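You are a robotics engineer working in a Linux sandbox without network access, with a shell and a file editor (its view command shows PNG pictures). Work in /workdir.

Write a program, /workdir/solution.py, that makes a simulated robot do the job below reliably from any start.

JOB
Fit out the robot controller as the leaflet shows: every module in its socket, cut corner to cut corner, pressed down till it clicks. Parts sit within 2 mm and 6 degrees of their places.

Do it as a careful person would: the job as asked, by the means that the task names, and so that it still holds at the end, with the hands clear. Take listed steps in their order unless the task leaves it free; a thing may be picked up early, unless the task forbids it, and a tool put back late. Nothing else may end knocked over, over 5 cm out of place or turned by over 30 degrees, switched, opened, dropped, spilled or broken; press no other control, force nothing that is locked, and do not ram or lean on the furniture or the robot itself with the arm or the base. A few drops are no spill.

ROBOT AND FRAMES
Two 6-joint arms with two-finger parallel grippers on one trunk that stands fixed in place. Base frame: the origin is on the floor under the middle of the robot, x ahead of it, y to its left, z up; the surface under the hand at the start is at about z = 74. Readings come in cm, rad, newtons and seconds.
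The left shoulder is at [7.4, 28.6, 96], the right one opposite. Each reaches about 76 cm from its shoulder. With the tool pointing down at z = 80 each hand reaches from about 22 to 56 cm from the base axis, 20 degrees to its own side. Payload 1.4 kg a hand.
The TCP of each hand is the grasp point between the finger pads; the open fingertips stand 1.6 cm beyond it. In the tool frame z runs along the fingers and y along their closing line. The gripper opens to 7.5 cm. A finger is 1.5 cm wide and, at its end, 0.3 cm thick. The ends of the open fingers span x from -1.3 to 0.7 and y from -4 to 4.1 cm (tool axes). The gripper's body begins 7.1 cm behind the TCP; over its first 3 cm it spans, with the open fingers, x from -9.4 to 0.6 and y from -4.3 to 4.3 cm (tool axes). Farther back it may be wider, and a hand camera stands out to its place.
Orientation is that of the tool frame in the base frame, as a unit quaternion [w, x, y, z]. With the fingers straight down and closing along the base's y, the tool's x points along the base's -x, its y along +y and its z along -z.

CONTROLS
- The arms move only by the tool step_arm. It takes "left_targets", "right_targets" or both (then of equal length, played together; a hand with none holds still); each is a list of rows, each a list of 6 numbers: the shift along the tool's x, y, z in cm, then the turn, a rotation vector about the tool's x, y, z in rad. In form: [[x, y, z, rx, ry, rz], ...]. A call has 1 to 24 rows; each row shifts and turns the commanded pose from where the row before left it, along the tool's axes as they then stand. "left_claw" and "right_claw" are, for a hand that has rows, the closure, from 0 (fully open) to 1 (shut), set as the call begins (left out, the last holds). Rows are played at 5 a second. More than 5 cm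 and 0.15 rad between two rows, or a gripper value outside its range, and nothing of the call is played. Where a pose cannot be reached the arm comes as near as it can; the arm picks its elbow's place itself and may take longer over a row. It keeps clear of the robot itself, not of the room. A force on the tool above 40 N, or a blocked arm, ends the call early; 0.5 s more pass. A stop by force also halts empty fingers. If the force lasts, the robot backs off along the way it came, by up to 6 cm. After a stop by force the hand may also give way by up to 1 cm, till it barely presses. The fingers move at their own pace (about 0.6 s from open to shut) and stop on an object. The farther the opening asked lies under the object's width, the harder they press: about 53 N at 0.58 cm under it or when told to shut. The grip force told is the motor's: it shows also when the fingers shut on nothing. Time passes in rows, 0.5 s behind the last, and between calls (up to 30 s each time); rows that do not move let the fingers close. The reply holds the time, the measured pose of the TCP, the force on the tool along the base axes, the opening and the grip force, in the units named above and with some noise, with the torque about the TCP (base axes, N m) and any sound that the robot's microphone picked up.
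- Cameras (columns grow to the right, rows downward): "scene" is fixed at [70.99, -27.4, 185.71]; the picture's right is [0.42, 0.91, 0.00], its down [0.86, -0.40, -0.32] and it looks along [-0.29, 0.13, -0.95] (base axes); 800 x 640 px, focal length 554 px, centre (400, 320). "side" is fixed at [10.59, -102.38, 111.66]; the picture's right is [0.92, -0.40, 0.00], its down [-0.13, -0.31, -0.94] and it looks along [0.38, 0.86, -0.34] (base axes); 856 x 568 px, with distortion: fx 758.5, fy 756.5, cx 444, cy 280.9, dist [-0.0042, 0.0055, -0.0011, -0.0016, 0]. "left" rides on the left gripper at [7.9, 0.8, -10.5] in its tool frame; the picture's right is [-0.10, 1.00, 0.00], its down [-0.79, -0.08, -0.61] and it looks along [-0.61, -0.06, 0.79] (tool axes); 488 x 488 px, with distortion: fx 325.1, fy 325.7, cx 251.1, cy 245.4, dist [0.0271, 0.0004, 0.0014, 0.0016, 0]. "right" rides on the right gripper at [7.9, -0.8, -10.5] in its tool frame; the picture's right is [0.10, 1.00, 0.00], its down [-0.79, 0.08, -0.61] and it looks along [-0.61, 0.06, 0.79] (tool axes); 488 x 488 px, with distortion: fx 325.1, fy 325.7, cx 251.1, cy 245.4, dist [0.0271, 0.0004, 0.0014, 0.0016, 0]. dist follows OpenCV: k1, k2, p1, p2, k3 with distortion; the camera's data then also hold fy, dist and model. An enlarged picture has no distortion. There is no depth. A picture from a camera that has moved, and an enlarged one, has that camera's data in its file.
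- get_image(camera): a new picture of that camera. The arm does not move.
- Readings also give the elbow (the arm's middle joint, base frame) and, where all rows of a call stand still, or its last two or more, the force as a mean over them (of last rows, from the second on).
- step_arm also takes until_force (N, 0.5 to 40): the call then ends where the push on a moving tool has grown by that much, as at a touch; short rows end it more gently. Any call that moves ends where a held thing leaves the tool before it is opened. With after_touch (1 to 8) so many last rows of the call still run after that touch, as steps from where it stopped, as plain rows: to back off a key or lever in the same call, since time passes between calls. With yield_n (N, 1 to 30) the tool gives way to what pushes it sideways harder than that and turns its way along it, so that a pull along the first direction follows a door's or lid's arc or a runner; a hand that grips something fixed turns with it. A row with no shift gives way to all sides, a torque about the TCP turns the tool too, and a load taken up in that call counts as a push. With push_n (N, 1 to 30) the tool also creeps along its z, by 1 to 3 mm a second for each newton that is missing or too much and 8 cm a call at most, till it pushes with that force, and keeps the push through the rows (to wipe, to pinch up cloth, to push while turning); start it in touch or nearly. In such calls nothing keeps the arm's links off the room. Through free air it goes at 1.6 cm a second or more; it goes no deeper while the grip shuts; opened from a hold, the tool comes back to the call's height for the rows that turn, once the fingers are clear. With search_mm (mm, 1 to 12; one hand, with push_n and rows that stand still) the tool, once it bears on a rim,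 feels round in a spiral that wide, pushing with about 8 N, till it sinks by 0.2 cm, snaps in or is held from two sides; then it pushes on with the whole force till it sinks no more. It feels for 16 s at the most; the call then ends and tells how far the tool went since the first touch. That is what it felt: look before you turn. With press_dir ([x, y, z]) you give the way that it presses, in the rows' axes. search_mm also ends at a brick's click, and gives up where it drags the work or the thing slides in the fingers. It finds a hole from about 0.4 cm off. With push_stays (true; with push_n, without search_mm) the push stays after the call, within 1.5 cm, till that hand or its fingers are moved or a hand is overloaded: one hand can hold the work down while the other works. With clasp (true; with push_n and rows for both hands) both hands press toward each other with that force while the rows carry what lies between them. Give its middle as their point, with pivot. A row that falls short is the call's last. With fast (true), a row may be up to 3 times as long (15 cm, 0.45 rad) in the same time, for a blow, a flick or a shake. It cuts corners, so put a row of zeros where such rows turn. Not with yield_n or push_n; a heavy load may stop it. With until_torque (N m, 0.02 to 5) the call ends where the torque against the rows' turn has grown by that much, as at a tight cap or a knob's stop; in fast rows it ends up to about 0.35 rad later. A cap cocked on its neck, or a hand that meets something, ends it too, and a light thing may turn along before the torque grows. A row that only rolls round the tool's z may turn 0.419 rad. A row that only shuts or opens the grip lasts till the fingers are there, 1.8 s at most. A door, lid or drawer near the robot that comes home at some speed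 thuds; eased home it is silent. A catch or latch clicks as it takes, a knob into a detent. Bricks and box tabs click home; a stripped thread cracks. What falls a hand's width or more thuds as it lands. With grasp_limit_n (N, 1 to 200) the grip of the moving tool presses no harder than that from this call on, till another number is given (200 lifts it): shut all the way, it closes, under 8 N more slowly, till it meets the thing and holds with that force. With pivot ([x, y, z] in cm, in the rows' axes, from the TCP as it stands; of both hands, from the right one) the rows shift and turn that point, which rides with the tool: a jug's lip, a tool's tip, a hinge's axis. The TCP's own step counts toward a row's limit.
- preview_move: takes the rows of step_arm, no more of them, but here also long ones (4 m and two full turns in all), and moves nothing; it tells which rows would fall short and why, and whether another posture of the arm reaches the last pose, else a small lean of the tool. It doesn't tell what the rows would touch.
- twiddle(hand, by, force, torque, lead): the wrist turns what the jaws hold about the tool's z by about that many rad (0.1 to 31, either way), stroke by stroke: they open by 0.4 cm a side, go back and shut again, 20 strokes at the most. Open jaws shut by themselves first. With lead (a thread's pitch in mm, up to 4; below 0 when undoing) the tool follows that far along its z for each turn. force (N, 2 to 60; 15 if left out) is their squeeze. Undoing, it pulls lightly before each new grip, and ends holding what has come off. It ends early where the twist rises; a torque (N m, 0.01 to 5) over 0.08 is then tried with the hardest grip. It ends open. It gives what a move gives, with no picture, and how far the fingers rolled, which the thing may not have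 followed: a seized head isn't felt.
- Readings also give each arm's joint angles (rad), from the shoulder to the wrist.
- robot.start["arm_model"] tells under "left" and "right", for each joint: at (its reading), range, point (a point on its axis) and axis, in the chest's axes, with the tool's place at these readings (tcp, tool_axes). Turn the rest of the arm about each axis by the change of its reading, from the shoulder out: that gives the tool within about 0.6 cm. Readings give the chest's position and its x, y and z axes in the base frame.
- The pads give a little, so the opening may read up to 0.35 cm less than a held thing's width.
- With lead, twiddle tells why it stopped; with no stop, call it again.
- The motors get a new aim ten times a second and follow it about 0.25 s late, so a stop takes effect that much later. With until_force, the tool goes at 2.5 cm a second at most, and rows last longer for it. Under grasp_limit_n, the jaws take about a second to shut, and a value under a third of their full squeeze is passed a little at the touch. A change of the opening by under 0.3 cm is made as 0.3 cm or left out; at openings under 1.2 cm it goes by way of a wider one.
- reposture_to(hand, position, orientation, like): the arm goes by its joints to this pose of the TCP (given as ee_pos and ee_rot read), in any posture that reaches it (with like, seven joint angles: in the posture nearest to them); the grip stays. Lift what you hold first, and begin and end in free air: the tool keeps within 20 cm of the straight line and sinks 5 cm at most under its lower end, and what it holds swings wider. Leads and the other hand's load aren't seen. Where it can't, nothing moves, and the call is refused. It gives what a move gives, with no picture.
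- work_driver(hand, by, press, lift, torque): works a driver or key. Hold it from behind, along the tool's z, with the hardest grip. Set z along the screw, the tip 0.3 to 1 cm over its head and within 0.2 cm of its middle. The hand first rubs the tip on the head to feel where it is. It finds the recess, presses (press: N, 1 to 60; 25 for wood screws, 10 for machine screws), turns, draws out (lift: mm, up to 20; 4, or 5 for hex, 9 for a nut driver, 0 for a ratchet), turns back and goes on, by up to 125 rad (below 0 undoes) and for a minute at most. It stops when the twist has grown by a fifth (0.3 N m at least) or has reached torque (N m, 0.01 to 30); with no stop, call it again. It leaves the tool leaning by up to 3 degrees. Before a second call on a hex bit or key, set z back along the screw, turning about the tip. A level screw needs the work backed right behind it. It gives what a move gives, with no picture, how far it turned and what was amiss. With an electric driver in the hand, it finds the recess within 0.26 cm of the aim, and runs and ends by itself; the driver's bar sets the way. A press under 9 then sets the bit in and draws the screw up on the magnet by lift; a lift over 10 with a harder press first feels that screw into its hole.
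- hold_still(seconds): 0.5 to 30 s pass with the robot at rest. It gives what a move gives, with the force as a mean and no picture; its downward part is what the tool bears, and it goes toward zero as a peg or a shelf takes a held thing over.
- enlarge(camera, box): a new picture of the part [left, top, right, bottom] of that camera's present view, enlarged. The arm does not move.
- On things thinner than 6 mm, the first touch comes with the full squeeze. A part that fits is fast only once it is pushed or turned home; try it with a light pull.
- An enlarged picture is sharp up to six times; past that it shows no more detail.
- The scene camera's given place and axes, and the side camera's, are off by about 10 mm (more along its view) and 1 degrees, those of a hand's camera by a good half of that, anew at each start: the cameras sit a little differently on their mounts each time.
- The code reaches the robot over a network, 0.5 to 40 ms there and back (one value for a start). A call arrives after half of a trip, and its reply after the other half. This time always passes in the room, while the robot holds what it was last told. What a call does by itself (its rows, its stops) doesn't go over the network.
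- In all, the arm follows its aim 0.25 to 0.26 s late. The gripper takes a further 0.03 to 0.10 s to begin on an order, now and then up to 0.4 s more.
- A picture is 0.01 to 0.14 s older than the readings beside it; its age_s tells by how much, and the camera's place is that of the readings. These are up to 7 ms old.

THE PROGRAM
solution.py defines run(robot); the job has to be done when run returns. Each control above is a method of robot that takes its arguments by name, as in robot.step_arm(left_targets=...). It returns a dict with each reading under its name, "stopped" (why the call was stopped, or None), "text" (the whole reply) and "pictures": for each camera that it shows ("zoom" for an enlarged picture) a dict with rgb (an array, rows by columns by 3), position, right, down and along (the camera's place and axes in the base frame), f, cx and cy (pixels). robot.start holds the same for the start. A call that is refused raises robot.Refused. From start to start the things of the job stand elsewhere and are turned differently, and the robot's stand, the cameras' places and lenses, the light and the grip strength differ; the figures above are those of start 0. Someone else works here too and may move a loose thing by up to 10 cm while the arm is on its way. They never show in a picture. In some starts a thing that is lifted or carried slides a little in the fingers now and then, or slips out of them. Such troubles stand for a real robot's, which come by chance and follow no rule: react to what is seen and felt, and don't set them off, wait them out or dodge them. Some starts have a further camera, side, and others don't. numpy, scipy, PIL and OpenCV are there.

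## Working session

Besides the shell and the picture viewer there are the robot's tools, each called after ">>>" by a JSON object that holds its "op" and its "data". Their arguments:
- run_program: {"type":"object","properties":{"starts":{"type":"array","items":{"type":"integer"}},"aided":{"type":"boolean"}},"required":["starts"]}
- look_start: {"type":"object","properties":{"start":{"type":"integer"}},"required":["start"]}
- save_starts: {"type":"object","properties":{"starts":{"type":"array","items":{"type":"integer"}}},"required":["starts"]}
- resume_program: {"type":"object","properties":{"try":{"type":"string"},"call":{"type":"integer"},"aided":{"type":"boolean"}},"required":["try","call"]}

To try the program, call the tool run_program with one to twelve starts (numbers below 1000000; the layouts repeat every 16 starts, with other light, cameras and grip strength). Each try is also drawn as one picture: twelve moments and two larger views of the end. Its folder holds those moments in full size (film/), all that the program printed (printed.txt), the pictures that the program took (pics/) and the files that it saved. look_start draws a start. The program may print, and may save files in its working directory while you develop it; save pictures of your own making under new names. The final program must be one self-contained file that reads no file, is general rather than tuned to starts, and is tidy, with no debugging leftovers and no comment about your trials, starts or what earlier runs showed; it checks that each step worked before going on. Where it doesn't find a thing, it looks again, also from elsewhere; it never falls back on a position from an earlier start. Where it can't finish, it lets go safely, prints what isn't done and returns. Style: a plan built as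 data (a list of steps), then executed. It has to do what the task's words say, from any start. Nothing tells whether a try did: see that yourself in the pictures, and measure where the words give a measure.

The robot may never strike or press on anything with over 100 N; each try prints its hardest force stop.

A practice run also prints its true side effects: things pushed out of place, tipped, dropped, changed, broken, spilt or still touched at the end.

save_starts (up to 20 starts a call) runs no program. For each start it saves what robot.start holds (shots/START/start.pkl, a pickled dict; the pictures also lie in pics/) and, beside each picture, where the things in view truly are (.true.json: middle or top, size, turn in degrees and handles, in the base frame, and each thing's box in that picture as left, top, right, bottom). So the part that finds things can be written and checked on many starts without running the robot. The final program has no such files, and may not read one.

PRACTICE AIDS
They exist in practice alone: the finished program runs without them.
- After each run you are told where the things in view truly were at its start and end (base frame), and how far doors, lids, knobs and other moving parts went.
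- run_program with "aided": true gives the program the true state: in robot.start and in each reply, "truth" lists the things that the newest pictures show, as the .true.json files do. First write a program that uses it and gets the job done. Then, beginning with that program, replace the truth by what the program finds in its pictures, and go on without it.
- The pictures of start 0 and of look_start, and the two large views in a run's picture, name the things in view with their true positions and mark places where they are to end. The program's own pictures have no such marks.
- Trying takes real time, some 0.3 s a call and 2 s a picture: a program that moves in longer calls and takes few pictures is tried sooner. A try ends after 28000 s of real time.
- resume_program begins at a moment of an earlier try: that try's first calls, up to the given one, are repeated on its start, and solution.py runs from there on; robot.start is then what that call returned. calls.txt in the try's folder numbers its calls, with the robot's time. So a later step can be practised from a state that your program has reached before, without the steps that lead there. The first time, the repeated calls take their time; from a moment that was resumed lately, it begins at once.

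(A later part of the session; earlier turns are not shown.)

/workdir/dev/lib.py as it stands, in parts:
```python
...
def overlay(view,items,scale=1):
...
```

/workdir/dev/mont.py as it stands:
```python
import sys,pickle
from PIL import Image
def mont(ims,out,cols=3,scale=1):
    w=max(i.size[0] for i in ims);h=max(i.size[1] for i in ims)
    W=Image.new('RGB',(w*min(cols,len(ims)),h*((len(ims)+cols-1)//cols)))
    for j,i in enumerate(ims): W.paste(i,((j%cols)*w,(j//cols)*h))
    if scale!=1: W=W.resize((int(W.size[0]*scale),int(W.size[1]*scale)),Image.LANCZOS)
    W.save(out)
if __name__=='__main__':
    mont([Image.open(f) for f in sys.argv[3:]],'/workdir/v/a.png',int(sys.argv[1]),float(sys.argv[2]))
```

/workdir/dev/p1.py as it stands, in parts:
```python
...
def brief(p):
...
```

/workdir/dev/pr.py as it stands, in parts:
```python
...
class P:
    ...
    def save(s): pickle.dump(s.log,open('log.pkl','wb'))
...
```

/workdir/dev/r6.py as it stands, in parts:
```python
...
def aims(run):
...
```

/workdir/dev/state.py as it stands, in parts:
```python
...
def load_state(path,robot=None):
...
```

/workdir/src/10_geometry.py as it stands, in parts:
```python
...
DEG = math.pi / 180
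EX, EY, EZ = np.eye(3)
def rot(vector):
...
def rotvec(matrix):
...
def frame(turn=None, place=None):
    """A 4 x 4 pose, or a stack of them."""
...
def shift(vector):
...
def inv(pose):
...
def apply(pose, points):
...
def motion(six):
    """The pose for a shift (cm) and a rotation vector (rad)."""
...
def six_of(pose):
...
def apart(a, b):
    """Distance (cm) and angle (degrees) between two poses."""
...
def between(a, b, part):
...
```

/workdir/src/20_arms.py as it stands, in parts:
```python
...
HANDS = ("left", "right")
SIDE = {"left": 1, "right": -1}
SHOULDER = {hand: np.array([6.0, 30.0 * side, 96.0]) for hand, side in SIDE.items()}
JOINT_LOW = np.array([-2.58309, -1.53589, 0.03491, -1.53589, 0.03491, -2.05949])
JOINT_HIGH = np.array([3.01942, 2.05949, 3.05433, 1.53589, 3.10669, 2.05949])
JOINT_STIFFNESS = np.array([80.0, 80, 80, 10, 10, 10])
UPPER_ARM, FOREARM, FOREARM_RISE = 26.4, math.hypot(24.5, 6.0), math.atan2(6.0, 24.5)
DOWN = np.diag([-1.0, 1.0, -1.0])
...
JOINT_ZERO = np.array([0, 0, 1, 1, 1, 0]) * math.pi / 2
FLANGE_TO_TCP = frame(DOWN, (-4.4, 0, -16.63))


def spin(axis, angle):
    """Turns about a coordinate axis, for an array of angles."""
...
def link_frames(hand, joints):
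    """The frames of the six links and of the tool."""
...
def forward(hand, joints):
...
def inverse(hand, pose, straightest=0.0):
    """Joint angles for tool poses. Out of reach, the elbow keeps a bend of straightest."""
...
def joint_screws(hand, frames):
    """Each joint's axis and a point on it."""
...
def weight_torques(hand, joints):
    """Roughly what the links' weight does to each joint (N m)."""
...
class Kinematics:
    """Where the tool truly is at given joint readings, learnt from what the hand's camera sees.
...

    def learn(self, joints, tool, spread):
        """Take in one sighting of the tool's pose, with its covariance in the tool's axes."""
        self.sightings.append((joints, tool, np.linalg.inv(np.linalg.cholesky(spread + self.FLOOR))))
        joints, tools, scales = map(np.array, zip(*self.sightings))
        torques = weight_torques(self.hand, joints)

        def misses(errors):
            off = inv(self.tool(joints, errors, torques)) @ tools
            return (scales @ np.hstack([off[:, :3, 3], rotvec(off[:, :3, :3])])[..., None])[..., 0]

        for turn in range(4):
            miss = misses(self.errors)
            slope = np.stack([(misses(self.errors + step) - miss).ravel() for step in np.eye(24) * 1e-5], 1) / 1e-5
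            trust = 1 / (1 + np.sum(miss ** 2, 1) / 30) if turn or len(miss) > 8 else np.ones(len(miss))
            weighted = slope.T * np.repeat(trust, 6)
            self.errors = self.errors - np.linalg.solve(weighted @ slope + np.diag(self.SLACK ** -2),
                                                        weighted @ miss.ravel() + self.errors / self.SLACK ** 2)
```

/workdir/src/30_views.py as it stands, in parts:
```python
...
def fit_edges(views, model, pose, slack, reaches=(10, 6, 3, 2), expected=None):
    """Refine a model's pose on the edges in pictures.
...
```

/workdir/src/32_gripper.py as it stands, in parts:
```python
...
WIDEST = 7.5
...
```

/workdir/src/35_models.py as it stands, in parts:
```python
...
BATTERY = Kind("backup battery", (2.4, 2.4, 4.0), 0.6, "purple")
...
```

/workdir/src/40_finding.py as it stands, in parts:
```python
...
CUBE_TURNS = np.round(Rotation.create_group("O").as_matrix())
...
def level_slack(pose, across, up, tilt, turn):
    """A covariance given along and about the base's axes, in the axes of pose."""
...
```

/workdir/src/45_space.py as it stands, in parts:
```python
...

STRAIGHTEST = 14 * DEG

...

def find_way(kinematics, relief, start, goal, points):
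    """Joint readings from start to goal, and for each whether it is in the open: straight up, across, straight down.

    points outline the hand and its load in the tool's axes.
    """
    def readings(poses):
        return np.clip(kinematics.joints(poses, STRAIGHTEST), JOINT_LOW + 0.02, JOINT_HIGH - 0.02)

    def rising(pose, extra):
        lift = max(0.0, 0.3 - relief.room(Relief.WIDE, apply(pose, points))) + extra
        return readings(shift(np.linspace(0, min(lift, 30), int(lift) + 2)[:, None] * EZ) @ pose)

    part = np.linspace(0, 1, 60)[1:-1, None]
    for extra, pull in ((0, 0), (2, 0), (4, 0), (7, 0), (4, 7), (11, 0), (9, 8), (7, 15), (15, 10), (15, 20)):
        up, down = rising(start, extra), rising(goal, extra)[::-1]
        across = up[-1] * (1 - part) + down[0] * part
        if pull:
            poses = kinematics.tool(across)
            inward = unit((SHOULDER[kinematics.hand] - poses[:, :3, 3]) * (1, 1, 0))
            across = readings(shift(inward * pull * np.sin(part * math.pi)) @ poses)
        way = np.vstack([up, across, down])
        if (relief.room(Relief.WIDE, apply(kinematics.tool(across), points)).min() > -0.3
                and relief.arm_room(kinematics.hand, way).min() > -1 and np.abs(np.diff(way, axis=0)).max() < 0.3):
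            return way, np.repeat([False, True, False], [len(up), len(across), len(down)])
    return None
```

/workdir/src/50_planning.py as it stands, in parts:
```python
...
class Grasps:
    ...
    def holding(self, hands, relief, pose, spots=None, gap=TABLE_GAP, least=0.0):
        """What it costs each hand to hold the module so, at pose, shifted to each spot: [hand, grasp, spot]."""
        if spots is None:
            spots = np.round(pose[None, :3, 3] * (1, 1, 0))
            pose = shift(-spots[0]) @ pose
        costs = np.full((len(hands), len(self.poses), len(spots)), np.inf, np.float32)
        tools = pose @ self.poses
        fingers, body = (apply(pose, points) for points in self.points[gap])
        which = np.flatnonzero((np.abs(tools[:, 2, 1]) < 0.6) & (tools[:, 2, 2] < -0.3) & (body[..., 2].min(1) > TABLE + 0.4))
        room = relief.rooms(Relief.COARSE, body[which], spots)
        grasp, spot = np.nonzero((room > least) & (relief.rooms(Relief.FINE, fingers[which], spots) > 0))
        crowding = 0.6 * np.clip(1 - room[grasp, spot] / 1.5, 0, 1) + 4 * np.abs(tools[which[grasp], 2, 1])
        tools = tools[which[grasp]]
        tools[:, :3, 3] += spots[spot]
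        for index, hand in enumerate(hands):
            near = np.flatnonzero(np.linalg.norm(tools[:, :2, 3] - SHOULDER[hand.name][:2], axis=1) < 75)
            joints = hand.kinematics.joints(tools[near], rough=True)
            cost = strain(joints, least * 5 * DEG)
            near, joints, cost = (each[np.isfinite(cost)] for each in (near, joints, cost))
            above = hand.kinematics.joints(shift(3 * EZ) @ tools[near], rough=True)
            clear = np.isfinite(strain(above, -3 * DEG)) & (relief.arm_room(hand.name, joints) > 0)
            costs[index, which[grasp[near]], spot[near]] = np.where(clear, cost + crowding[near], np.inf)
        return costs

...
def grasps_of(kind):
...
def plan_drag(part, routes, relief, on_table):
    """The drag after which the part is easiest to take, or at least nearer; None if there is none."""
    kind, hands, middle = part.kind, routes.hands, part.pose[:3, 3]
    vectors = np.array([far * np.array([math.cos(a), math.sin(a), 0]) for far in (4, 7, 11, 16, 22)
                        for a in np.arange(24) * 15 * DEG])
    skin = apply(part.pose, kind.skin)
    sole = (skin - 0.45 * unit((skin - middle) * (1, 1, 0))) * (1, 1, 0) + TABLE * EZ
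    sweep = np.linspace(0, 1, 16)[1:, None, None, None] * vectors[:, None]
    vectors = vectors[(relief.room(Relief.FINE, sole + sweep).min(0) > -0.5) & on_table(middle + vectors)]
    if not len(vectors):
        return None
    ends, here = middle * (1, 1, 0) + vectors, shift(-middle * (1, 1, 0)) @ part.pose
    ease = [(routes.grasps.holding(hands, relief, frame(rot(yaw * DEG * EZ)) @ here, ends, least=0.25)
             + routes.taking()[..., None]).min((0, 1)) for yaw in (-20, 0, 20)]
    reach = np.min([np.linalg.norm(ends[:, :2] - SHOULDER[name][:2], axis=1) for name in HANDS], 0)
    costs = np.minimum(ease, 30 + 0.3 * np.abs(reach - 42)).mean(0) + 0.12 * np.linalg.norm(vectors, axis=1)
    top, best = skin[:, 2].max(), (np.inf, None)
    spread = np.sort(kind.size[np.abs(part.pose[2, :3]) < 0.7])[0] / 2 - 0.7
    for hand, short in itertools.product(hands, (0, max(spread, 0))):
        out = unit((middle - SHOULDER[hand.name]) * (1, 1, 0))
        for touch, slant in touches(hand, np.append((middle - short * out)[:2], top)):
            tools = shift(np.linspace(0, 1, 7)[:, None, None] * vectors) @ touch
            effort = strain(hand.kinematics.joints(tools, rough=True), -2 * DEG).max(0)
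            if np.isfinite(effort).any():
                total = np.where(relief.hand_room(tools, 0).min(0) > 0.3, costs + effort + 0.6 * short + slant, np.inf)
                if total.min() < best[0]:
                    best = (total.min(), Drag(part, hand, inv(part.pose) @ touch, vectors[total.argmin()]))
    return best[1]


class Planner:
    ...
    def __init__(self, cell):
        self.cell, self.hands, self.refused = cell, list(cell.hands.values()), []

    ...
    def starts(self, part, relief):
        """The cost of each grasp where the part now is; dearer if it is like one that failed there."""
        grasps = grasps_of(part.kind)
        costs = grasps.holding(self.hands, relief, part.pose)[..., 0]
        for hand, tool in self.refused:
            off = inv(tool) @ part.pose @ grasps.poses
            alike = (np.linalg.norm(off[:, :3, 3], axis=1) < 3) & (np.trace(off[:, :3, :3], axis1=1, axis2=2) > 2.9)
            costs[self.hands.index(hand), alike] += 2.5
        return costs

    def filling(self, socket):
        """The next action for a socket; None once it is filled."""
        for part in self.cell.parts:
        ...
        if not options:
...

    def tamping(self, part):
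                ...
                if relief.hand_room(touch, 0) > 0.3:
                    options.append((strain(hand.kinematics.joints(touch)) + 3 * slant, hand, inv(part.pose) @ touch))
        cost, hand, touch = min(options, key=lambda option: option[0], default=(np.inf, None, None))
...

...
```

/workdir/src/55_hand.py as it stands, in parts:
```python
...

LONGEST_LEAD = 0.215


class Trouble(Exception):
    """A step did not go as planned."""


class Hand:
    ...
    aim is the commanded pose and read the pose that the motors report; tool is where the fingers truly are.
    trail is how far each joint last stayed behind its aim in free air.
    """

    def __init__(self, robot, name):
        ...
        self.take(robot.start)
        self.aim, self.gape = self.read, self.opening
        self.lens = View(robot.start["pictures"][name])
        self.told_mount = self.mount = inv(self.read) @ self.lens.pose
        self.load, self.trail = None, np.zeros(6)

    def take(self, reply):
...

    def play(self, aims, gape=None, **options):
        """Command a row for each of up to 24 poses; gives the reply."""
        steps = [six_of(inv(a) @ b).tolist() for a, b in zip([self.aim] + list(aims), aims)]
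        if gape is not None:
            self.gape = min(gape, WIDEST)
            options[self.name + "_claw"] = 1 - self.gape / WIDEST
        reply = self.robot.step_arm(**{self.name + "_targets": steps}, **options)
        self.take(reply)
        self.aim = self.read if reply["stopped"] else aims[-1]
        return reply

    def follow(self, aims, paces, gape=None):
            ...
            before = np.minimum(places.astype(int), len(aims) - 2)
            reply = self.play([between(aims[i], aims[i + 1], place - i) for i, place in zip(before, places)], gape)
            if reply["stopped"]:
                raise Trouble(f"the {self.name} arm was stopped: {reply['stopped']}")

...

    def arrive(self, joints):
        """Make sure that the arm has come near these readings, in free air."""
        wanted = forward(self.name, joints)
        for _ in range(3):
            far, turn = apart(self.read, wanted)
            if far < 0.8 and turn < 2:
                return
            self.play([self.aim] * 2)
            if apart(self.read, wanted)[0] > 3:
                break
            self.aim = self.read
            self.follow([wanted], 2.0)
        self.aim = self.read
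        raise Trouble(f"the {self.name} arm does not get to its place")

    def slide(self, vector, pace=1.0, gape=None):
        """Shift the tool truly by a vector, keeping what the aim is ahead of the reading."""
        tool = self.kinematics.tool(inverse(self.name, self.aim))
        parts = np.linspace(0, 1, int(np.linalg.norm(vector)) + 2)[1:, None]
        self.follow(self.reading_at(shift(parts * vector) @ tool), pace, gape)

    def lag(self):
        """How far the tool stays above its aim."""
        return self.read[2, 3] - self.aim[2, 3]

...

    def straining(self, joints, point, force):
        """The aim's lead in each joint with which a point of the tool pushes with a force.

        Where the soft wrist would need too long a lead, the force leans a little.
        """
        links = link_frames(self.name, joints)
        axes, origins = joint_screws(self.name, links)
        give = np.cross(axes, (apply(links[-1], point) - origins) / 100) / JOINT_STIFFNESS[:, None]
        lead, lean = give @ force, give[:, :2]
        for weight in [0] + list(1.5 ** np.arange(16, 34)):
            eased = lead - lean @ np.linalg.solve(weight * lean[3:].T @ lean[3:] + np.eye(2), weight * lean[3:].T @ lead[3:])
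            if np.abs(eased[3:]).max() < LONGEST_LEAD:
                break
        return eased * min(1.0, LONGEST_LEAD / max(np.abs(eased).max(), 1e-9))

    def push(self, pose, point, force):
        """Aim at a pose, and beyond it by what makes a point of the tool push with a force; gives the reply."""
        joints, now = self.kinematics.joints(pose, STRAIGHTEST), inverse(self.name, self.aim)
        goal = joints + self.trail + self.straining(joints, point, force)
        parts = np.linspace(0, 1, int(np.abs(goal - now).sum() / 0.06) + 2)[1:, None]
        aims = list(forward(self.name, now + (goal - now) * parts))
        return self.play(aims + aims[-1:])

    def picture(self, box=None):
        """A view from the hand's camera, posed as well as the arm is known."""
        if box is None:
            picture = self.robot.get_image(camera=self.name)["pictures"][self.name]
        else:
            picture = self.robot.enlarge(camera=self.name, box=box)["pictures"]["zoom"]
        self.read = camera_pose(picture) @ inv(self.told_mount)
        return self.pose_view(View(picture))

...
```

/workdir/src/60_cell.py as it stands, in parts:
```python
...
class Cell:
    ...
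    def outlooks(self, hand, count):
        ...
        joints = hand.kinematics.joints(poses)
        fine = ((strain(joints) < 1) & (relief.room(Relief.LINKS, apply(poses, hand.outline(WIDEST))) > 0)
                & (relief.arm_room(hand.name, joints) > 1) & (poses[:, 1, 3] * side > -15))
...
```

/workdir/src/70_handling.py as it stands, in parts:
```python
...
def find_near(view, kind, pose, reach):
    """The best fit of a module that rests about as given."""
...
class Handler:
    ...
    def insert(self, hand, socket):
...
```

>>> {"op": "resume_program", "data": {"try": "013_start6", "call": 34}}

```text
start 6: the program ran to its end; ended at 80 s after 17 calls; force stops 0; side effects: none; picture: runs/015_start6/film.png
truly, at the start (base frame, cm): power supply middle [41.3, 36.4, 76.0], turned -21.0 degrees; processor module middle [46.0, -38.4, 75.0], turned -29.0 degrees; large amplifier middle [48.2, 47.6, 75.3], turned -27.0 degrees; small amplifier middle [32.3, -12.4, 75.0], turned -165.0 degrees; large amplifier middle [64.2, 9.0, 75.3], turned -11.0 degrees; small amplifier middle [57.7, -42.3, 75.0], turned 16.0 degrees; large amplifier middle [33.8, 14.1, 75.3], turned -86.0 degrees; small amplifier middle [66.3, -32.2, 75.0], turned 100.0 degrees; safety relay middle [57.5, 30.1, 75.1], turned 160.0 degrees; fuse carrier middle [71.2, 30.6, 74.7], turned -103.0 degrees; safety relay middle [57.3, 40.1, 75.1], turned -89.0 degrees; fuse carrier middle [52.9, 20.7, 74.7], turned -33.0 degrees; backup battery middle [32.6, -35.5, 75.2], turned -51.0 degrees; green terminal block middle [48.2, -47.4, 74.9], turned 31.0 degrees; red terminal block middle [40.3, -50.5, 74.9], turned -84.0 degrees; grey terminal block middle [69.3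, -50.2, 74.9], turned -7.0 degrees
truly, at the end (base frame, cm): power supply middle [41.3, 36.4, 76.0], turned -21.0 degrees; processor module middle [46.0, -38.4, 75.0], turned -29.0 degrees; large amplifier middle [48.2, 47.6, 75.3], turned -27.0 degrees; small amplifier middle [32.3, -12.4, 75.0], turned -165.0 degrees; large amplifier middle [64.2, 9.0, 75.3], turned -11.0 degrees; small amplifier middle [57.7, -42.3, 75.0], turned 16.0 degrees; large amplifier middle [33.8, 14.1, 75.3], turned -86.0 degrees; small amplifier middle [66.3, -32.2, 75.0], turned 100.0 degrees; safety relay middle [57.5, 30.1, 75.1], turned 160.0 degrees; fuse carrier middle [71.2, 30.6, 74.7], turned -103.0 degrees; safety relay middle [57.3, 40.1, 75.1], turned -89.0 degrees; fuse carrier middle [52.9, 20.7, 74.7], turned -33.0 degrees; backup battery middle [32.6, -35.5, 75.2], turned -51.0 degrees; green terminal block middle [48.2, -47.4, 74.9], turned 31.0 degrees; red terminal block middle [40.3, -50.5, 74.9], turned -84.0 degrees; grey terminal block middle [69.3, -50.2, 74.9], turned -7.0 degrees
```

```bash
cd /workdir; cat runs/015_start6/log.txt | cut -c1-200; cd dev; python mont.py 2 1 ../runs/015_start6/z_side.png ../runs/015_start6/z_scene.png
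```

```text
[3 53] [ 35.  60.  35.  70.  90. -75.] [ 34.82  59.96  35.33  69.88  90.06 -75.15] [-3.7  2.7 -1.3]
[4 55] [ 35.  60.  35.  86.  90. -75.] [ 34.75  59.47  36.96  77.47  89.96 -75.07] [ 4.7 -3.6 -0.9]
[5 57] [ 35.  60.  35.  70.  90. -40.] [ 34.85  59.68  35.9   69.6   89.76 -40.29] [1.  0.3 0.1]
[6 58] [ 35.  60.  35.  86.  90. -40.] [ 34.87  59.28  36.58  77.15  89.92 -39.99] [ 3.6 -2.5 -0.9]
[7 61] [35. 60. 35. 70. 90.  0.] [34.79 60.14 35.33 69.85 90.   -0.18] [-2.3  1.7 -0.7]
[8 63] [35. 60. 35. 86. 90.  0.] [34.97 59.77 36.16 76.93 89.85  0.  ] [-4.9  3.8 -2.4]
[9 66] [ 35.  50.  35.  70.  90. -75.] [ 34.77  49.69  36.63  69.13  89.87 -74.96] [ 1.1 -0.1  0.3]
[10 68] [ 35.  50.  35.  86.  90. -75.] [ 34.92  49.65  36.17  78.55  89.91 -75.12] [ 1.6 -1.2 -0.9]
[11 70] [ 35.  40.  35.  70.  90. -75.] [ 34.91  39.93  35.59  69.79  89.94 -75.13] [ 5.4 -2.5  2.3]
[12 72] [ 35.  40.  35.  86.  90. -75.] [ 34.8   40.29  34.21  79.79  89.7  -74.92] [-3.9  2.8 -3.7]
[13 73] [ 35.  25.  60.  86.  90. -75.] [ 35.12  25.27  59.63  83.3   89.89 -74.83] [ 2.1 -1.7  1.7]
[14 75] [ 35.  25.  70.  86.  90. -75.] [ 34.9   25.09  70.01  84.01  89.79 -75.21] [-2.2  1.4 -1.3]
[15 77] [  0.  25.  70.  86.  90. -75.] [  0.08  24.75  70.7   83.66  90.03 -75.21] [ 0.6 -0.4 -0.4]
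[16 79] [  0.  50.  45.  86.  90. -75.] [  0.06  49.63  46.53  79.26  89.95 -75.06] [-4.8  0.  -2. ]
[17 80] [  0.  60.  35.  86.  90. -75.] [  0.13  59.3   36.32  76.13  90.04 -74.97] [-7.1 -0.2 -2. ]
```

View /workdir/v/a.png

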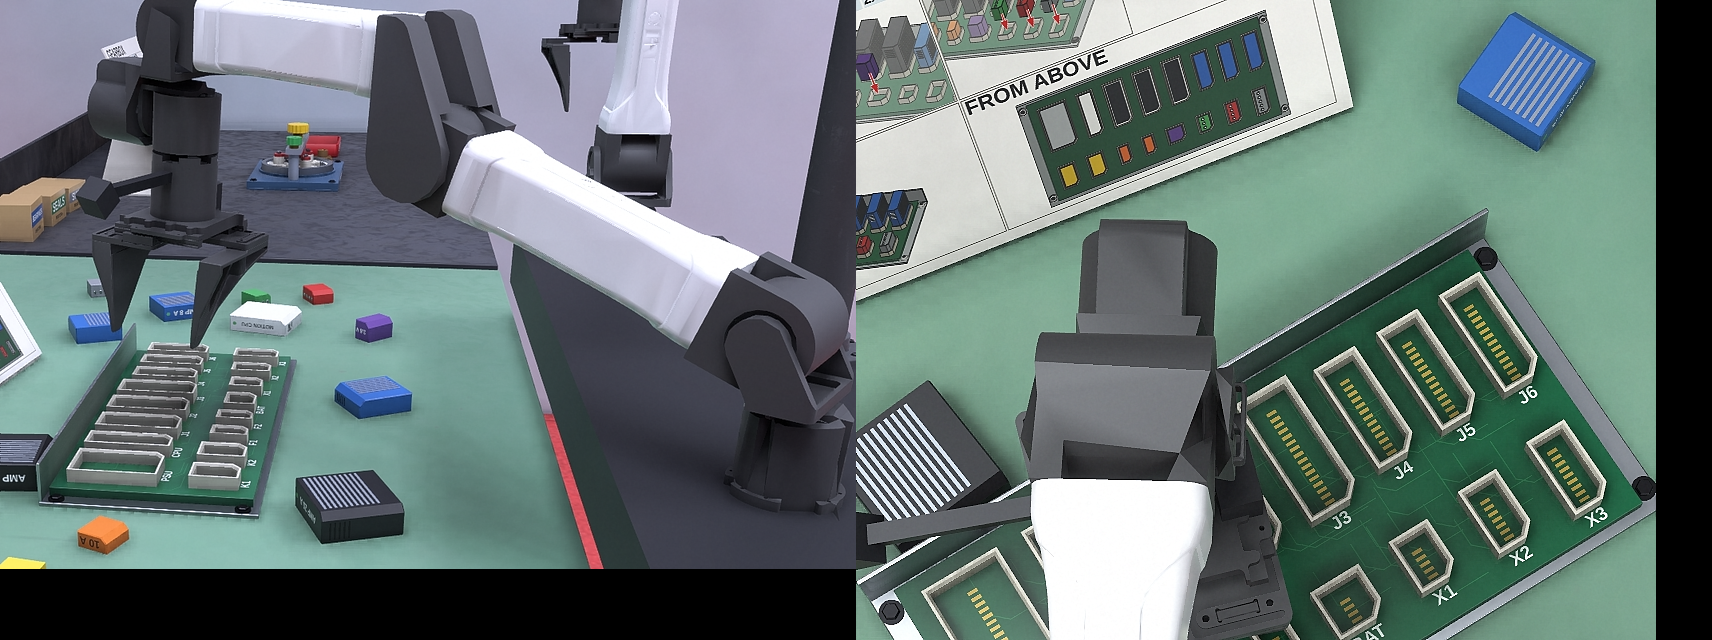

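```bash
cd /workdir/dev; cat > k6.py <<'E'
from lib import *
def last_state(run):
    n=max(int(os.path.basename(f)[:-4]) for f in glob.glob(f'/workdir/runs/{run}/state/*.pkl'))
    return load_state(f'/workdir/runs/{run}/state/{n}.pkl')
def models(h):
    def base(e): return shift(SHOULDER[h])@motion(e[:6])@shift(-SHOULDER[h])
    bs=[2,2,1,.006,.006,.03]
    def A(e,q): return base(e)@forward(h,q+e[12:18]+e[18:24]*weight_torques(h,q))@motion(e[6:12])
    yield 'now',A,Kinematics.SLACK
    def plane(q): return spin(2,-SIDE[h]*q[:,0])
    def B(e,q):
        T=forward(h,q);O=forward(h,q+e[12:18]+e[18:24]*weight_torques(h,q));O2=forward(h,q+e[24:30]+e[30:36]*weight_torques(h,q))
        return base(e)@frame(O[:,:3,:3],O2[:,:3,3])@motion(e[6:12])
    yield 'split',B,np.array(bs+[.3]*3+[.02]*3+([.06]*6+[.004]*3+[.02]*3)*2)
    def C(e,q):
        T=forward(h,q);O=forward(h,q+e[12:18]+e[18:24]*weight_torques(h,q))
        return base(e)@frame(O[:,:3,:3],T[:,:3,3])@motion(e[6:12])
    yield 'rotonly',C,Kinematics.SLACK
    def D(e,q):
        O=A(e,q);O[:,:3,3]+=plane(q)@e[24:27];return O
    yield 'now+radial',D,np.append(Kinematics.SLACK,[1.5,1.5,.01])
    def E(e,q):
        T=forward(h,q);return base(e)@frame(rot(e[12:15])@T[:,:3,:3],T[:,:3,3])@motion(e[6:12])
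    yield 'baserot',E,np.array(bs+[.5]*3+[.06]*6)
for run in ('012_start0','012_start8','013_start1','013_start10','013_start11'):
    j=last_state(run)
    for h in HANDS:
        q,T,S=map(np.array,zip(*j.cell.hands[h].kinematics.sightings));out=[]
        for name,M,sl in models(h):
            def off(e): o=inv(M(e,q))@T;return np.hstack([o[:,:3,3],rotvec(o[:,:3,:3])])
            r=least_squares(lambda e:np.append((S@off(e)[...,None]).ravel(),e/sl),np.zeros(len(sl)),x_scale=sl)
            o=off(r.x);out.append(f"{name} {2*r.cost:.0f} ({np.sqrt((o[:,:3]**2).sum(1).mean())*10:.1f}mm {np.sqrt((o[:,3:]**2).sum(1).mean())/DEG:.2f})")
            if name=='now+radial': out.append(str(r.x[24:26].round(1))+str((r.x[13:17]/DEG).round(1)))
        print(run[4:],h,len(q),' | '.join(out))
E
python k6.py
```

```text
start0 left 14 now 36 (1.0mm 0.13) | split 33 (1.0mm 0.14) | rotonly 223 (3.2mm 0.24) | now+radial 30 (0.9mm 0.13) | [-0.5 -0. ][-0.1 -0.4  1.7  2.5] | baserot 419 (3.3mm 0.76)
start0 right 21 now 34 (0.7mm 0.14) | split 31 (0.6mm 0.14) | rotonly 383 (3.1mm 0.23) | now+radial 31 (0.7mm 0.14) | [-0.2  0.1][0.  0.1 2.  1.1] | baserot 717 (3.1mm 0.80)
start8 left 22 now 36 (0.8mm 0.13) | split 35 (0.8mm 0.12) | rotonly 159 (2.1mm 0.17) | now+radial 36 (0.8mm 0.13) | [-0.1  0. ][-0.5 -0.1 -1.8 -0. ] | baserot 270 (2.1mm 0.51)
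start8 right 20 now 80 (1.3mm 0.15) | split 70 (1.2mm 0.14) | rotonly 370 (3.1mm 0.19) | now+radial 69 (1.2mm 0.16) | [-0.6 -0.1][ 0.6 -1.3  3.1  0.4] | baserot 563 (3.2mm 0.63)
start1 left 22 now 56 (1.0mm 0.14) | split 54 (1.0mm 0.15) | rotonly 132 (1.7mm 0.23) | now+radial 55 (1.0mm 0.14) | [-0. -0.][ 0.2 -0.8  0.1 -1. ] | baserot 197 (1.6mm 0.42)
start1 right 14 now 30 (0.9mm 0.13) | split 29 (0.8mm 0.12) | rotonly 84 (1.7mm 0.24) | now+radial 29 (0.8mm 0.13) | [-0.2 -0. ][ 0.1 -0.3 -2.   0.5] | baserot 124 (1.6mm 0.46)
start10 left 16 now 40 (0.9mm 0.15) | split 37 (0.8mm 0.14) | rotonly 255 (3.2mm 0.28) | now+radial 30 (0.7mm 0.15) | [-0.5  0.1][ 0.7 -0.7 -2.6  0.5] | baserot 393 (3.1mm 0.61)
start10 right 19 now 32 (0.8mm 0.15) | split 27 (0.7mm 0.13) | rotonly 129 (2.0mm 0.20) | now+radial 29 (0.8mm 0.14) | [-0.2  0. ][-0.2 -0.3  0.1 -1.4] | baserot 206 (2.0mm 0.42)
start11 left 25 now 71 (1.0mm 0.22) | split 71 (1.0mm 0.21) | rotonly 567 (3.5mm 0.35) | now+radial 70 (1.0mm 0.22) | [-0.2 -0. ][ 0.4  0.5  1.9 -2. ] | baserot 1008 (3.6mm 0.84)
start11 right 12 now 46 (1.3mm 0.16) | split 34 (1.1mm 0.14) | rotonly 235 (3.2mm 0.26) | now+radial 31 (1.0mm 0.18) | [-0.6 -0.1][ 1.4 -2.3  3.1  1.5] | baserot 457 (3.2mm 0.90)
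```

```bash
cd /workdir; grep -n -B8 -A4 "left the tool" runs/012_start8/log.txt | cut -c1-170 | head -30; cd dev; cat > f3.py <<'E'
from lib import *
import random
fs=sorted(glob.glob('/workdir/runs/01[23]_start*/cases/*_near.pkl'));random.seed(1);random.shuffle(fs)
res=[]
for f in fs[:220]:
    view,kind,pose,reach=load_state(f)[:4]
    fit=find_near(view,kind,pose,reach)
    if fit.support<0.45: continue
    best=(0,None)
    for turn in CUBE_TURNS:
        if np.trace(turn)<2.5 and np.abs(np.abs(turn)@kind.size-kind.size).max()<0.9:
            if kind is BATTERY and np.allclose(turn@[1,-1,0],[1,-1,0]): continue
            p=fit.pose@frame(turn);g=fit_edges([view],kind,p,level_slack(p,2,0.4,0.01,0.2),(12,8,6,4,3,2))
            if g.support>best[0]: best=(g.support,turn)
    res.append((fit.support-best[0],fit.support,kind.name,brief(fit.pose),f[14:]))
res.sort()
for r in res[:14]: print('%.2f %.2f'%r[:2],*r[2:])
for face in ('+x','+z'): print(face,np.percentile([r[0] for r in res if face in r[3]],[0,5,25,50,75]))
E
time python f3.py
```

```text
108-[294 396]   grip 2.7 2.74 F [-1.5  0.1 -0.3] lag 0.03
109-[297 398] PLAN left large amplifier (26.1,30.1,77.60)-y/0 yaw0 x45 -> J1 q [-0.87 59.02 90.56 77.74 90.35  1.84]
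110-[300 403]   near large amplifier 0.94 144 (26.1,30.1,77.60)-y/0 yaw0 off [-0.01 -0.04  0.  ] 0.2 doubt 0.04 0.3s
111-[301 404]   align [-0.01 -0.01  0.05] 0.1 lag 0.19
112-[302 404]   near large amplifier 0.84 144 (26.1,30.1,77.60)-y/0 yaw0 off [ 0.01 -0.01 -0.  ] 0.0 doubt 0.041 0.3s
113-[303 406]   align [ 0.05 -0.01  0.05] 0.2 lag 0.15
114-[306 411]   grip 0 2.55 F [ 1.  -0.4  0.4] lag 0.21
115-[308 412]   held large amplifier 0.94 108 off [ 0.04 -0.01 -0.02] [ 0.1   0.15 -0.29] y -0.01 doubt 0.037 0.2s
116:[309 415] STOPPED stopped in row 11 (left hand): the held thing left the tool; the commanded pose is now the measured one
117:[309 415] TROUBLE the left arm was stopped: stopped in row 11 (left hand): the held thing left the tool; the commanded pose is now the measured one
118-[315 420] survey missing [] board (51.3,4.8,76.40)+z/0 yaw-90 leaflet (73.1,6.3,74.00)+z/0 yaw-7
119-[315 420]     large amplifier (34.9,47.2,75.30)+x/0 yaw163
120-[315 420]     large amplifier (36.1,9.5,75.30)+x/0 yaw-96
121-[315 420]     grey terminal block (71.1,-38.7,74.90)+x/0 yaw92
-0.17 0.65 power supply (25.9,18.0,77.00)+z/0 yaw-90 013_start1/cases/0214_near.pkl
-0.15 0.46 safety relay (61.8,-6.5,75.36)+x/0 yaw6 013_start10/cases/0167_near.pkl
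-0.12 0.76 power supply (52.5,27.6,76.01)+x/0 yaw-107 013_start11/cases/0138_near.pkl
-0.05 0.61 small amplifier (35.3,3.7,76.64)+z/1 yaw-25 012_start8/cases/0671_near.pkl
-0.02 0.82 power supply (22.5,24.4,77.60)-y/0 yaw29 013_start10/cases/0226_near.pkl
-0.01 0.79 safety relay (61.2,-6.5,75.13)+x/0 yaw3 013_start10/cases/0161_near.pkl
0.02 0.92 power supply (22.4,24.3,77.73)-y/0 yaw30 013_start10/cases/0232_near.pkl
0.02 0.93 power supply (59.3,54.2,77.83)-y/1 yaw-90 013_start11/cases/0175_near.pkl
0.03 0.86 large amplifier (32.1,-0.0,77.50)+z/0 yaw-150 013_start10/cases/0386_near.pkl
0.03 0.80 large amplifier (25.9,-2.9,77.41)+z/1 yaw-30 012_start0/cases/0337_near.pkl
0.03 0.97 fuse carrier (28.1,23.4,74.81)+x/0 yaw171 012_start8/cases/1041_near.pkl
0.03 0.82 red terminal block (35.0,-3.0,75.30)+z/0 yaw-150 012_start0/cases/1063_near.pkl
0.04 0.93 safety relay (35.1,-3.0,76.11)+z/0 yaw-150 012_start0/cases/0656_near.pkl
0.04 0.90 large amplifier (38.4,11.4,77.52)+z/1 yaw-60 013_start11/cases/0471_near.pkl
+x [-0.152  0.06   0.114  0.14   0.212]
+z [-0.166  0.028  0.059  0.095  0.206]
real	1m39.908s
user	1m37.085s
sys	0m2.162s
```

```bash
cd /workdir/dev; cat > f4.py <<'E'
from lib import *
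ims=[]
for f in sys.argv[1:]:
    view,kind,pose,reach=load_state('/workdir/runs/'+f)[:4]
    fit=find_near(view,kind,pose,reach);best=None
    for turn in CUBE_TURNS:
        if np.trace(turn)<2.5 and np.abs(np.abs(turn)@kind.size-kind.size).max()<0.9:
            p=fit.pose@frame(turn);g=fit_edges([view],kind,p,level_slack(p,2,0.4,0.01,0.2),(12,8,6,4,3,2))
            if best is None or g.support>best.support: best=g
    print(fit.support,brief(fit.pose),best.support,brief(best.pose))
    ims+=[np.array(overlay(view,[(kind,p.pose)])) for p in (fit,best)]
Image.fromarray(np.vstack([np.hstack(ims[0::2]),np.hstack(ims[1::2])])).save('/workdir/v/a.png')
E
python f4.py 013_start1/cases/0214_near.pkl 013_start10/cases/0167_near.pkl 013_start11/cases/0138_near.pkl
```

```text
0.649522508510978 (25.9,18.0,77.00)+z/0 yaw-90 0.8159349839550261 (25.9,18.0,77.04)-z/0 yaw90
0.46220152714465956 (61.8,-6.5,75.36)+x/0 yaw6 0.6140529179849393 (61.5,-6.5,75.29)+x/0 yaw-178
0.7618933431156261 (52.5,27.6,76.01)+x/0 yaw-107 0.8780796710729459 (52.5,27.5,75.66)-x/0 yaw-107
```

View /workdir/v/a.png

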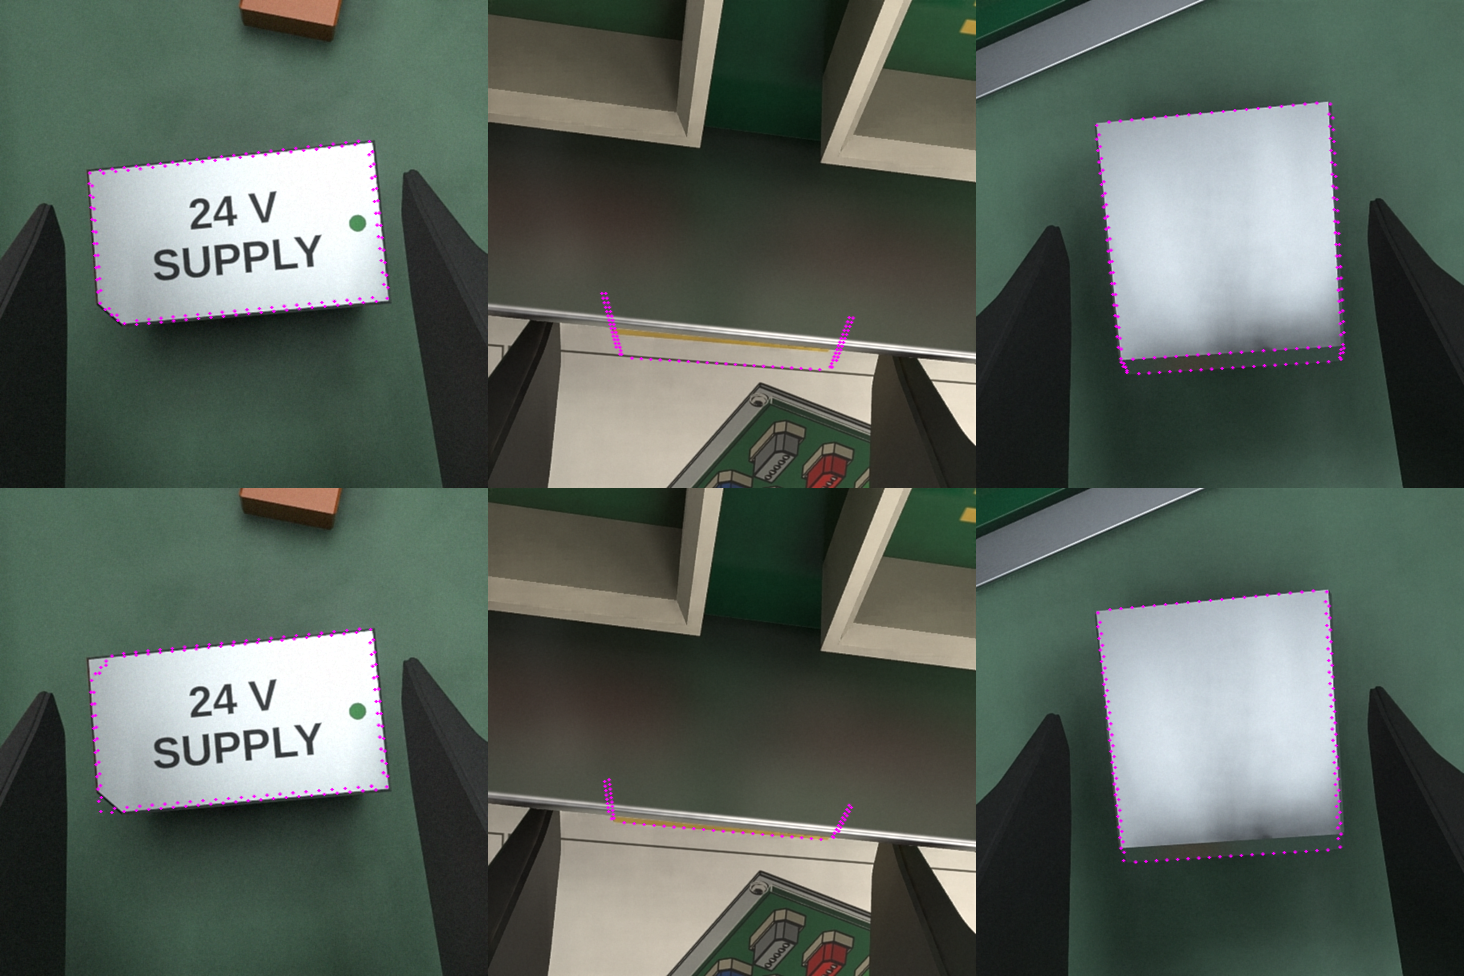

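```bash
cd /workdir
python - <<'E'
import re
def sub(f,a,b,n=1):
    s=open(f).read();assert s.count(a)>=1,(f,a);open(f,'w').write(s.replace(a,b) if n==0 else s.replace(a,b,n))
# kinematics: ends, strain
sub('src/20_arms.py','FLANGE_TO_TCP = frame(DOWN, (-4.4, 0, -16.63))\n','FLANGE_TO_TCP = frame(DOWN, (-4.4, 0, -16.63))\nSTRAIGHTEST = 14 * DEG\n')
sub('src/20_arms.py','''    def learn(self, joints, tool, spread):''','''    def ends(self, joints):
        """The least and the greatest readings that the joints allow. The wrist's end nears as the elbow straightens."""
        offsets, unknown = self.errors[12:18], 0 if self.sightings else 5 * DEG
        straight = np.clip((50 * DEG + FOREARM_RISE - joints[..., 2:3]) / (30 * DEG), 0, 1)
        return (JOINT_LOW - np.minimum(offsets, 0) + unknown,
                JOINT_HIGH - np.maximum(offsets, 0) - unknown - straight * np.eye(6)[3] * 5 * DEG)

    def allowed(self, joints):
        low, high = self.ends(joints)
        return np.clip(joints, low + DEG, high - DEG)

    def strain(self, joints, margin=0.0):
        """A cost for a posture that is near the arm's limits, infinite beyond them."""
        bend, lean = joints[..., 2] - FOREARM_RISE, np.abs(joints[..., 4] - math.pi / 2)
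        low, high = self.ends(joints)
        spare = np.minimum(joints - low, high - joints).min(-1)
        cost = np.clip(2 - bend / (18 * DEG), 0, 2) + np.clip(1 - spare / (10 * DEG), 0, 1) + 0.3 * lean
        usable = (bend > STRAIGHTEST + 3 * DEG + margin) & (spare > 3 * DEG + margin) & (lean < 66 * DEG - margin)
        return np.where(usable & (bend < 135 * DEG) & (np.abs(joints[..., 0]) < 110 * DEG), cost, np.inf)

    def learn(self, joints, tool, spread):''')
s=open('src/45_space.py').read()
a=s.index('STRAIGHTEST = 14');b=s.index('def find_way')
s=s[:a]+s[b:]
s=s.replace("np.clip(kinematics.joints(poses, STRAIGHTEST), JOINT_LOW + 0.02, JOINT_HIGH - 0.02)","kinematics.allowed(kinematics.joints(poses, STRAIGHTEST))")
open('src/45_space.py','w').write(s)
f='src/50_planning.py'
sub(f,"cost = strain(joints, least * 5 * DEG)","cost = hand.kinematics.strain(joints, least * 5 * DEG) + hand.dislike(tools[near])")
sub(f,"np.isfinite(strain(above, -3 * DEG))","np.isfinite(hand.kinematics.strain(above, -2 * DEG))")
sub(f,"effort = strain(hand.kinematics.joints(tools, rough=True), -2 * DEG).max(0)","effort = hand.kinematics.strain(hand.kinematics.joints(tools, rough=True), -2 * DEG).max(0) + hand.dislike(touch)")
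sub(f,"""                    options.append((strain(hand.kinematics.joints(touch)) + 3 * slant, hand, inv(part.pose) @ touch))""","""                    effort = hand.kinematics.strain(hand.kinematics.joints(touch)) + hand.dislike(touch)
                    options.append((effort + 3 * slant, hand, inv(part.pose) @ touch))""")
sub(f,"self.cell, self.hands, self.refused = cell, list(cell.hands.values()), []","self.cell, self.hands = cell, list(cell.hands.values())")
s=open(f).read();a=s.index('        """The cost of each grasp where the part now is');b=s.index('    def filling')
s=s[:a]+'''        """The cost of each grasp where the part now is."""
        return grasps_of(part.kind).holding(self.hands, relief, part.pose)[..., 0]

'''+s[b:];open(f,'w').write(s)
# hand
f='src/55_hand.py'
sub(f,"\nLONGEST_LEAD = 0.215\n\n\nclass Trouble","class Trouble")
sub(f,"""    trail is how far each joint last stayed behind its aim in free air.
""","""    trail is how far each joint last stayed behind its aim in free air. clicks counts the clicks heard in its moves.
    errand is the pose that it last set out to work in, and shunned lists those in which something went wrong.
""")
sub(f,"        self.load, self.trail = None, np.zeros(6)\n","        self.load, self.trail, self.clicks = None, np.zeros(6), 0\n        self.errand, self.shunned = self.read, []\n")
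sub(f,'''    def play(self, aims, gape=None, **options):
        """Command a row for each of up to 24 poses; gives the reply."""
        steps = [six_of(inv(a) @ b).tolist() for a, b in zip([self.aim] + list(aims), aims)]
        if gape is not None:
            self.gape = min(gape, WIDEST)
            options[self.name + "_claw"] = 1 - self.gape / WIDEST
        reply = self.robot.step_arm(**{self.name + "_targets": steps}, **options)
        self.take(reply)
        self.aim = self.read if reply["stopped"] else aims[-1]
        return reply
''','''    def dislike(self, tools):
        """A cost for poses of the tool that are like a shunned one."""
        cost = np.zeros(tools.shape[:-2])
        for pose in self.shunned:
            near = np.linalg.norm(tools[..., :3, 3] - pose[:3, 3], axis=-1) < 3
            cost += 2.0 * (near & (np.sum(tools[..., :3, :3] * pose[:3, :3], (-1, -2)) > 2.92))
        return cost

    def play(self, aims, gape=None):
        """Command a row for each of up to 24 poses; tells why the arm stopped short, if it did."""
        order = {self.name + "_targets": [six_of(inv(a) @ b).tolist() for a, b in zip([self.aim] + list(aims), aims)]}
        if gape is not None:
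            order[self.name + "_claw"] = 1 - min(gape, WIDEST) / WIDEST
        try:
            reply = self.robot.step_arm(**order)
        except self.robot.Refused as refusal:
            raise Trouble(f"a move of the {self.name} arm is refused: {refusal}") from refusal
        self.take(reply)
        lines = reply["text"].splitlines()
        self.clicks += any(line.startswith("heard") and ("snap" in line or "click" in line) for line in lines)
        stop = reply["stopped"] or next((line for line in lines if "out of reach" in line), None)
        self.aim = self.read if stop else aims[-1]
        return stop
''')
sub(f,"self.aim, self.gape = self.read, self.opening","self.aim = self.read")
sub(f,'''            reply = self.play([between(aims[i], aims[i + 1], place - i) for i, place in zip(before, places)], gape)
            if reply["stopped"]:
                raise Trouble(f"the {self.name} arm was stopped: {reply['stopped']}")''','''            stop = self.play([between(aims[i], aims[i + 1], place - i) for i, place in zip(before, places)], gape)
            if stop:
                raise Trouble(f"the {self.name} arm did not finish a move: {stop}")''')
s=open(f).read();a=s.index('    def arrive');b=s.index('    def slide')
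s=s[:a]+'''    def arrive(self, joints):
        """Make sure that the arm has come near these readings, in free air."""
        wanted = forward(self.name, joints)
        for mend in (lambda: self.play([self.aim] * 2), lambda: self.aim_anew(wanted), lambda: self.play([self.aim] * 4)):
            far, turn = apart(self.read, wanted)
            if (far < 0.8 and turn < 2) or far > 6 or turn > 15:
                break
            mend()
        far, turn = apart(self.read, wanted)
        if far > 1.3 or turn > 3:
            self.aim_anew(self.read)
            raise Trouble(f"the {self.name} arm does not get to its place")

    def aim_anew(self, pose):
        """Command a near pose outright, since after a stop the aim is known only roughly."""
        x, y, z, w = Rotation.from_matrix(pose[:3, :3]).as_quat().tolist()
        try:
            self.take(self.robot.reposture_to(hand=self.name, position=pose[:3, 3].tolist(), orientation=[w, x, y, z],
                                              like=np.insert(inverse(self.name, pose), 2, 0).tolist()))
        except self.robot.Refused:
            return
        self.aim = pose

'''+s[b:]
a=s.index('    def straining');b=s.index('    def picture')
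s=s[:a]+'''    def straining(self, joints, point, force):
        """The aim's lead in each of the soft joints with which a point of the tool pushes with a force."""
        links = link_frames(self.name, joints)
        axes, origins = joint_screws(self.name, links)
        lead = np.cross(axes, (apply(links[-1], point) - origins) / 100) @ force / JOINT_STIFFNESS
        return lead * min(1.0, 0.56 / max(np.abs(lead).max(), 1e-9))

    def lasting(self, pose, point):
        """The downward force that the arm can keep up between calls without counting as blocked."""
        joints = self.kinematics.joints(pose, STRAIGHTEST)
        lead = self.straining(joints, point, -EZ)
        far = apart(forward(self.name, joints), forward(self.name, joints + lead))[0]
        return min(6.5 / far, 0.19 / np.abs(lead).max())

    def push(self, point, stages):
        """In one call go through stages: poses of the tool, each with the force with which a point of it pushes."""
        goals = [inverse(self.name, self.aim)]
        for pose, force in stages:
            joints = self.kinematics.joints(pose, STRAIGHTEST)
            goal = joints + self.trail + self.straining(joints, point, force)
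            goal[2] = max(goal[2], FOREARM_RISE + 5 * DEG)
            goals.append(np.clip(goal, JOINT_LOW + DEG, JOINT_HIGH - DEG))
        ends = forward(self.name, np.array(goals))
        lengths = np.array([max(far, turn / 1.7, 0.01) for far, turn in map(apart, ends, ends[1:])])
        counts = next((counts for counts in np.ceil(lengths / np.arange(1.5, 4.7, 0.1)[:, None]) if counts.sum() < 24), None)
        if counts is None:
            raise Trouble(f"the {self.name} arm cannot push so far")
        way = [np.linspace(a, b, int(count) + 1)[1:] for a, b, count in zip(goals, goals[1:], counts)]
        return self.play(list(forward(self.name, np.vstack(way + goals[-1:]))))

'''+s[b:];open(f,'w').write(s)
sub('src/60_cell.py',"(strain(joints) < 1)","(hand.kinematics.strain(joints, 2 * DEG) < 1)")
E
grep -n "gape\b" src/*.py | grep "self.gape\|hand.gape"
```

```text
(no output)
```

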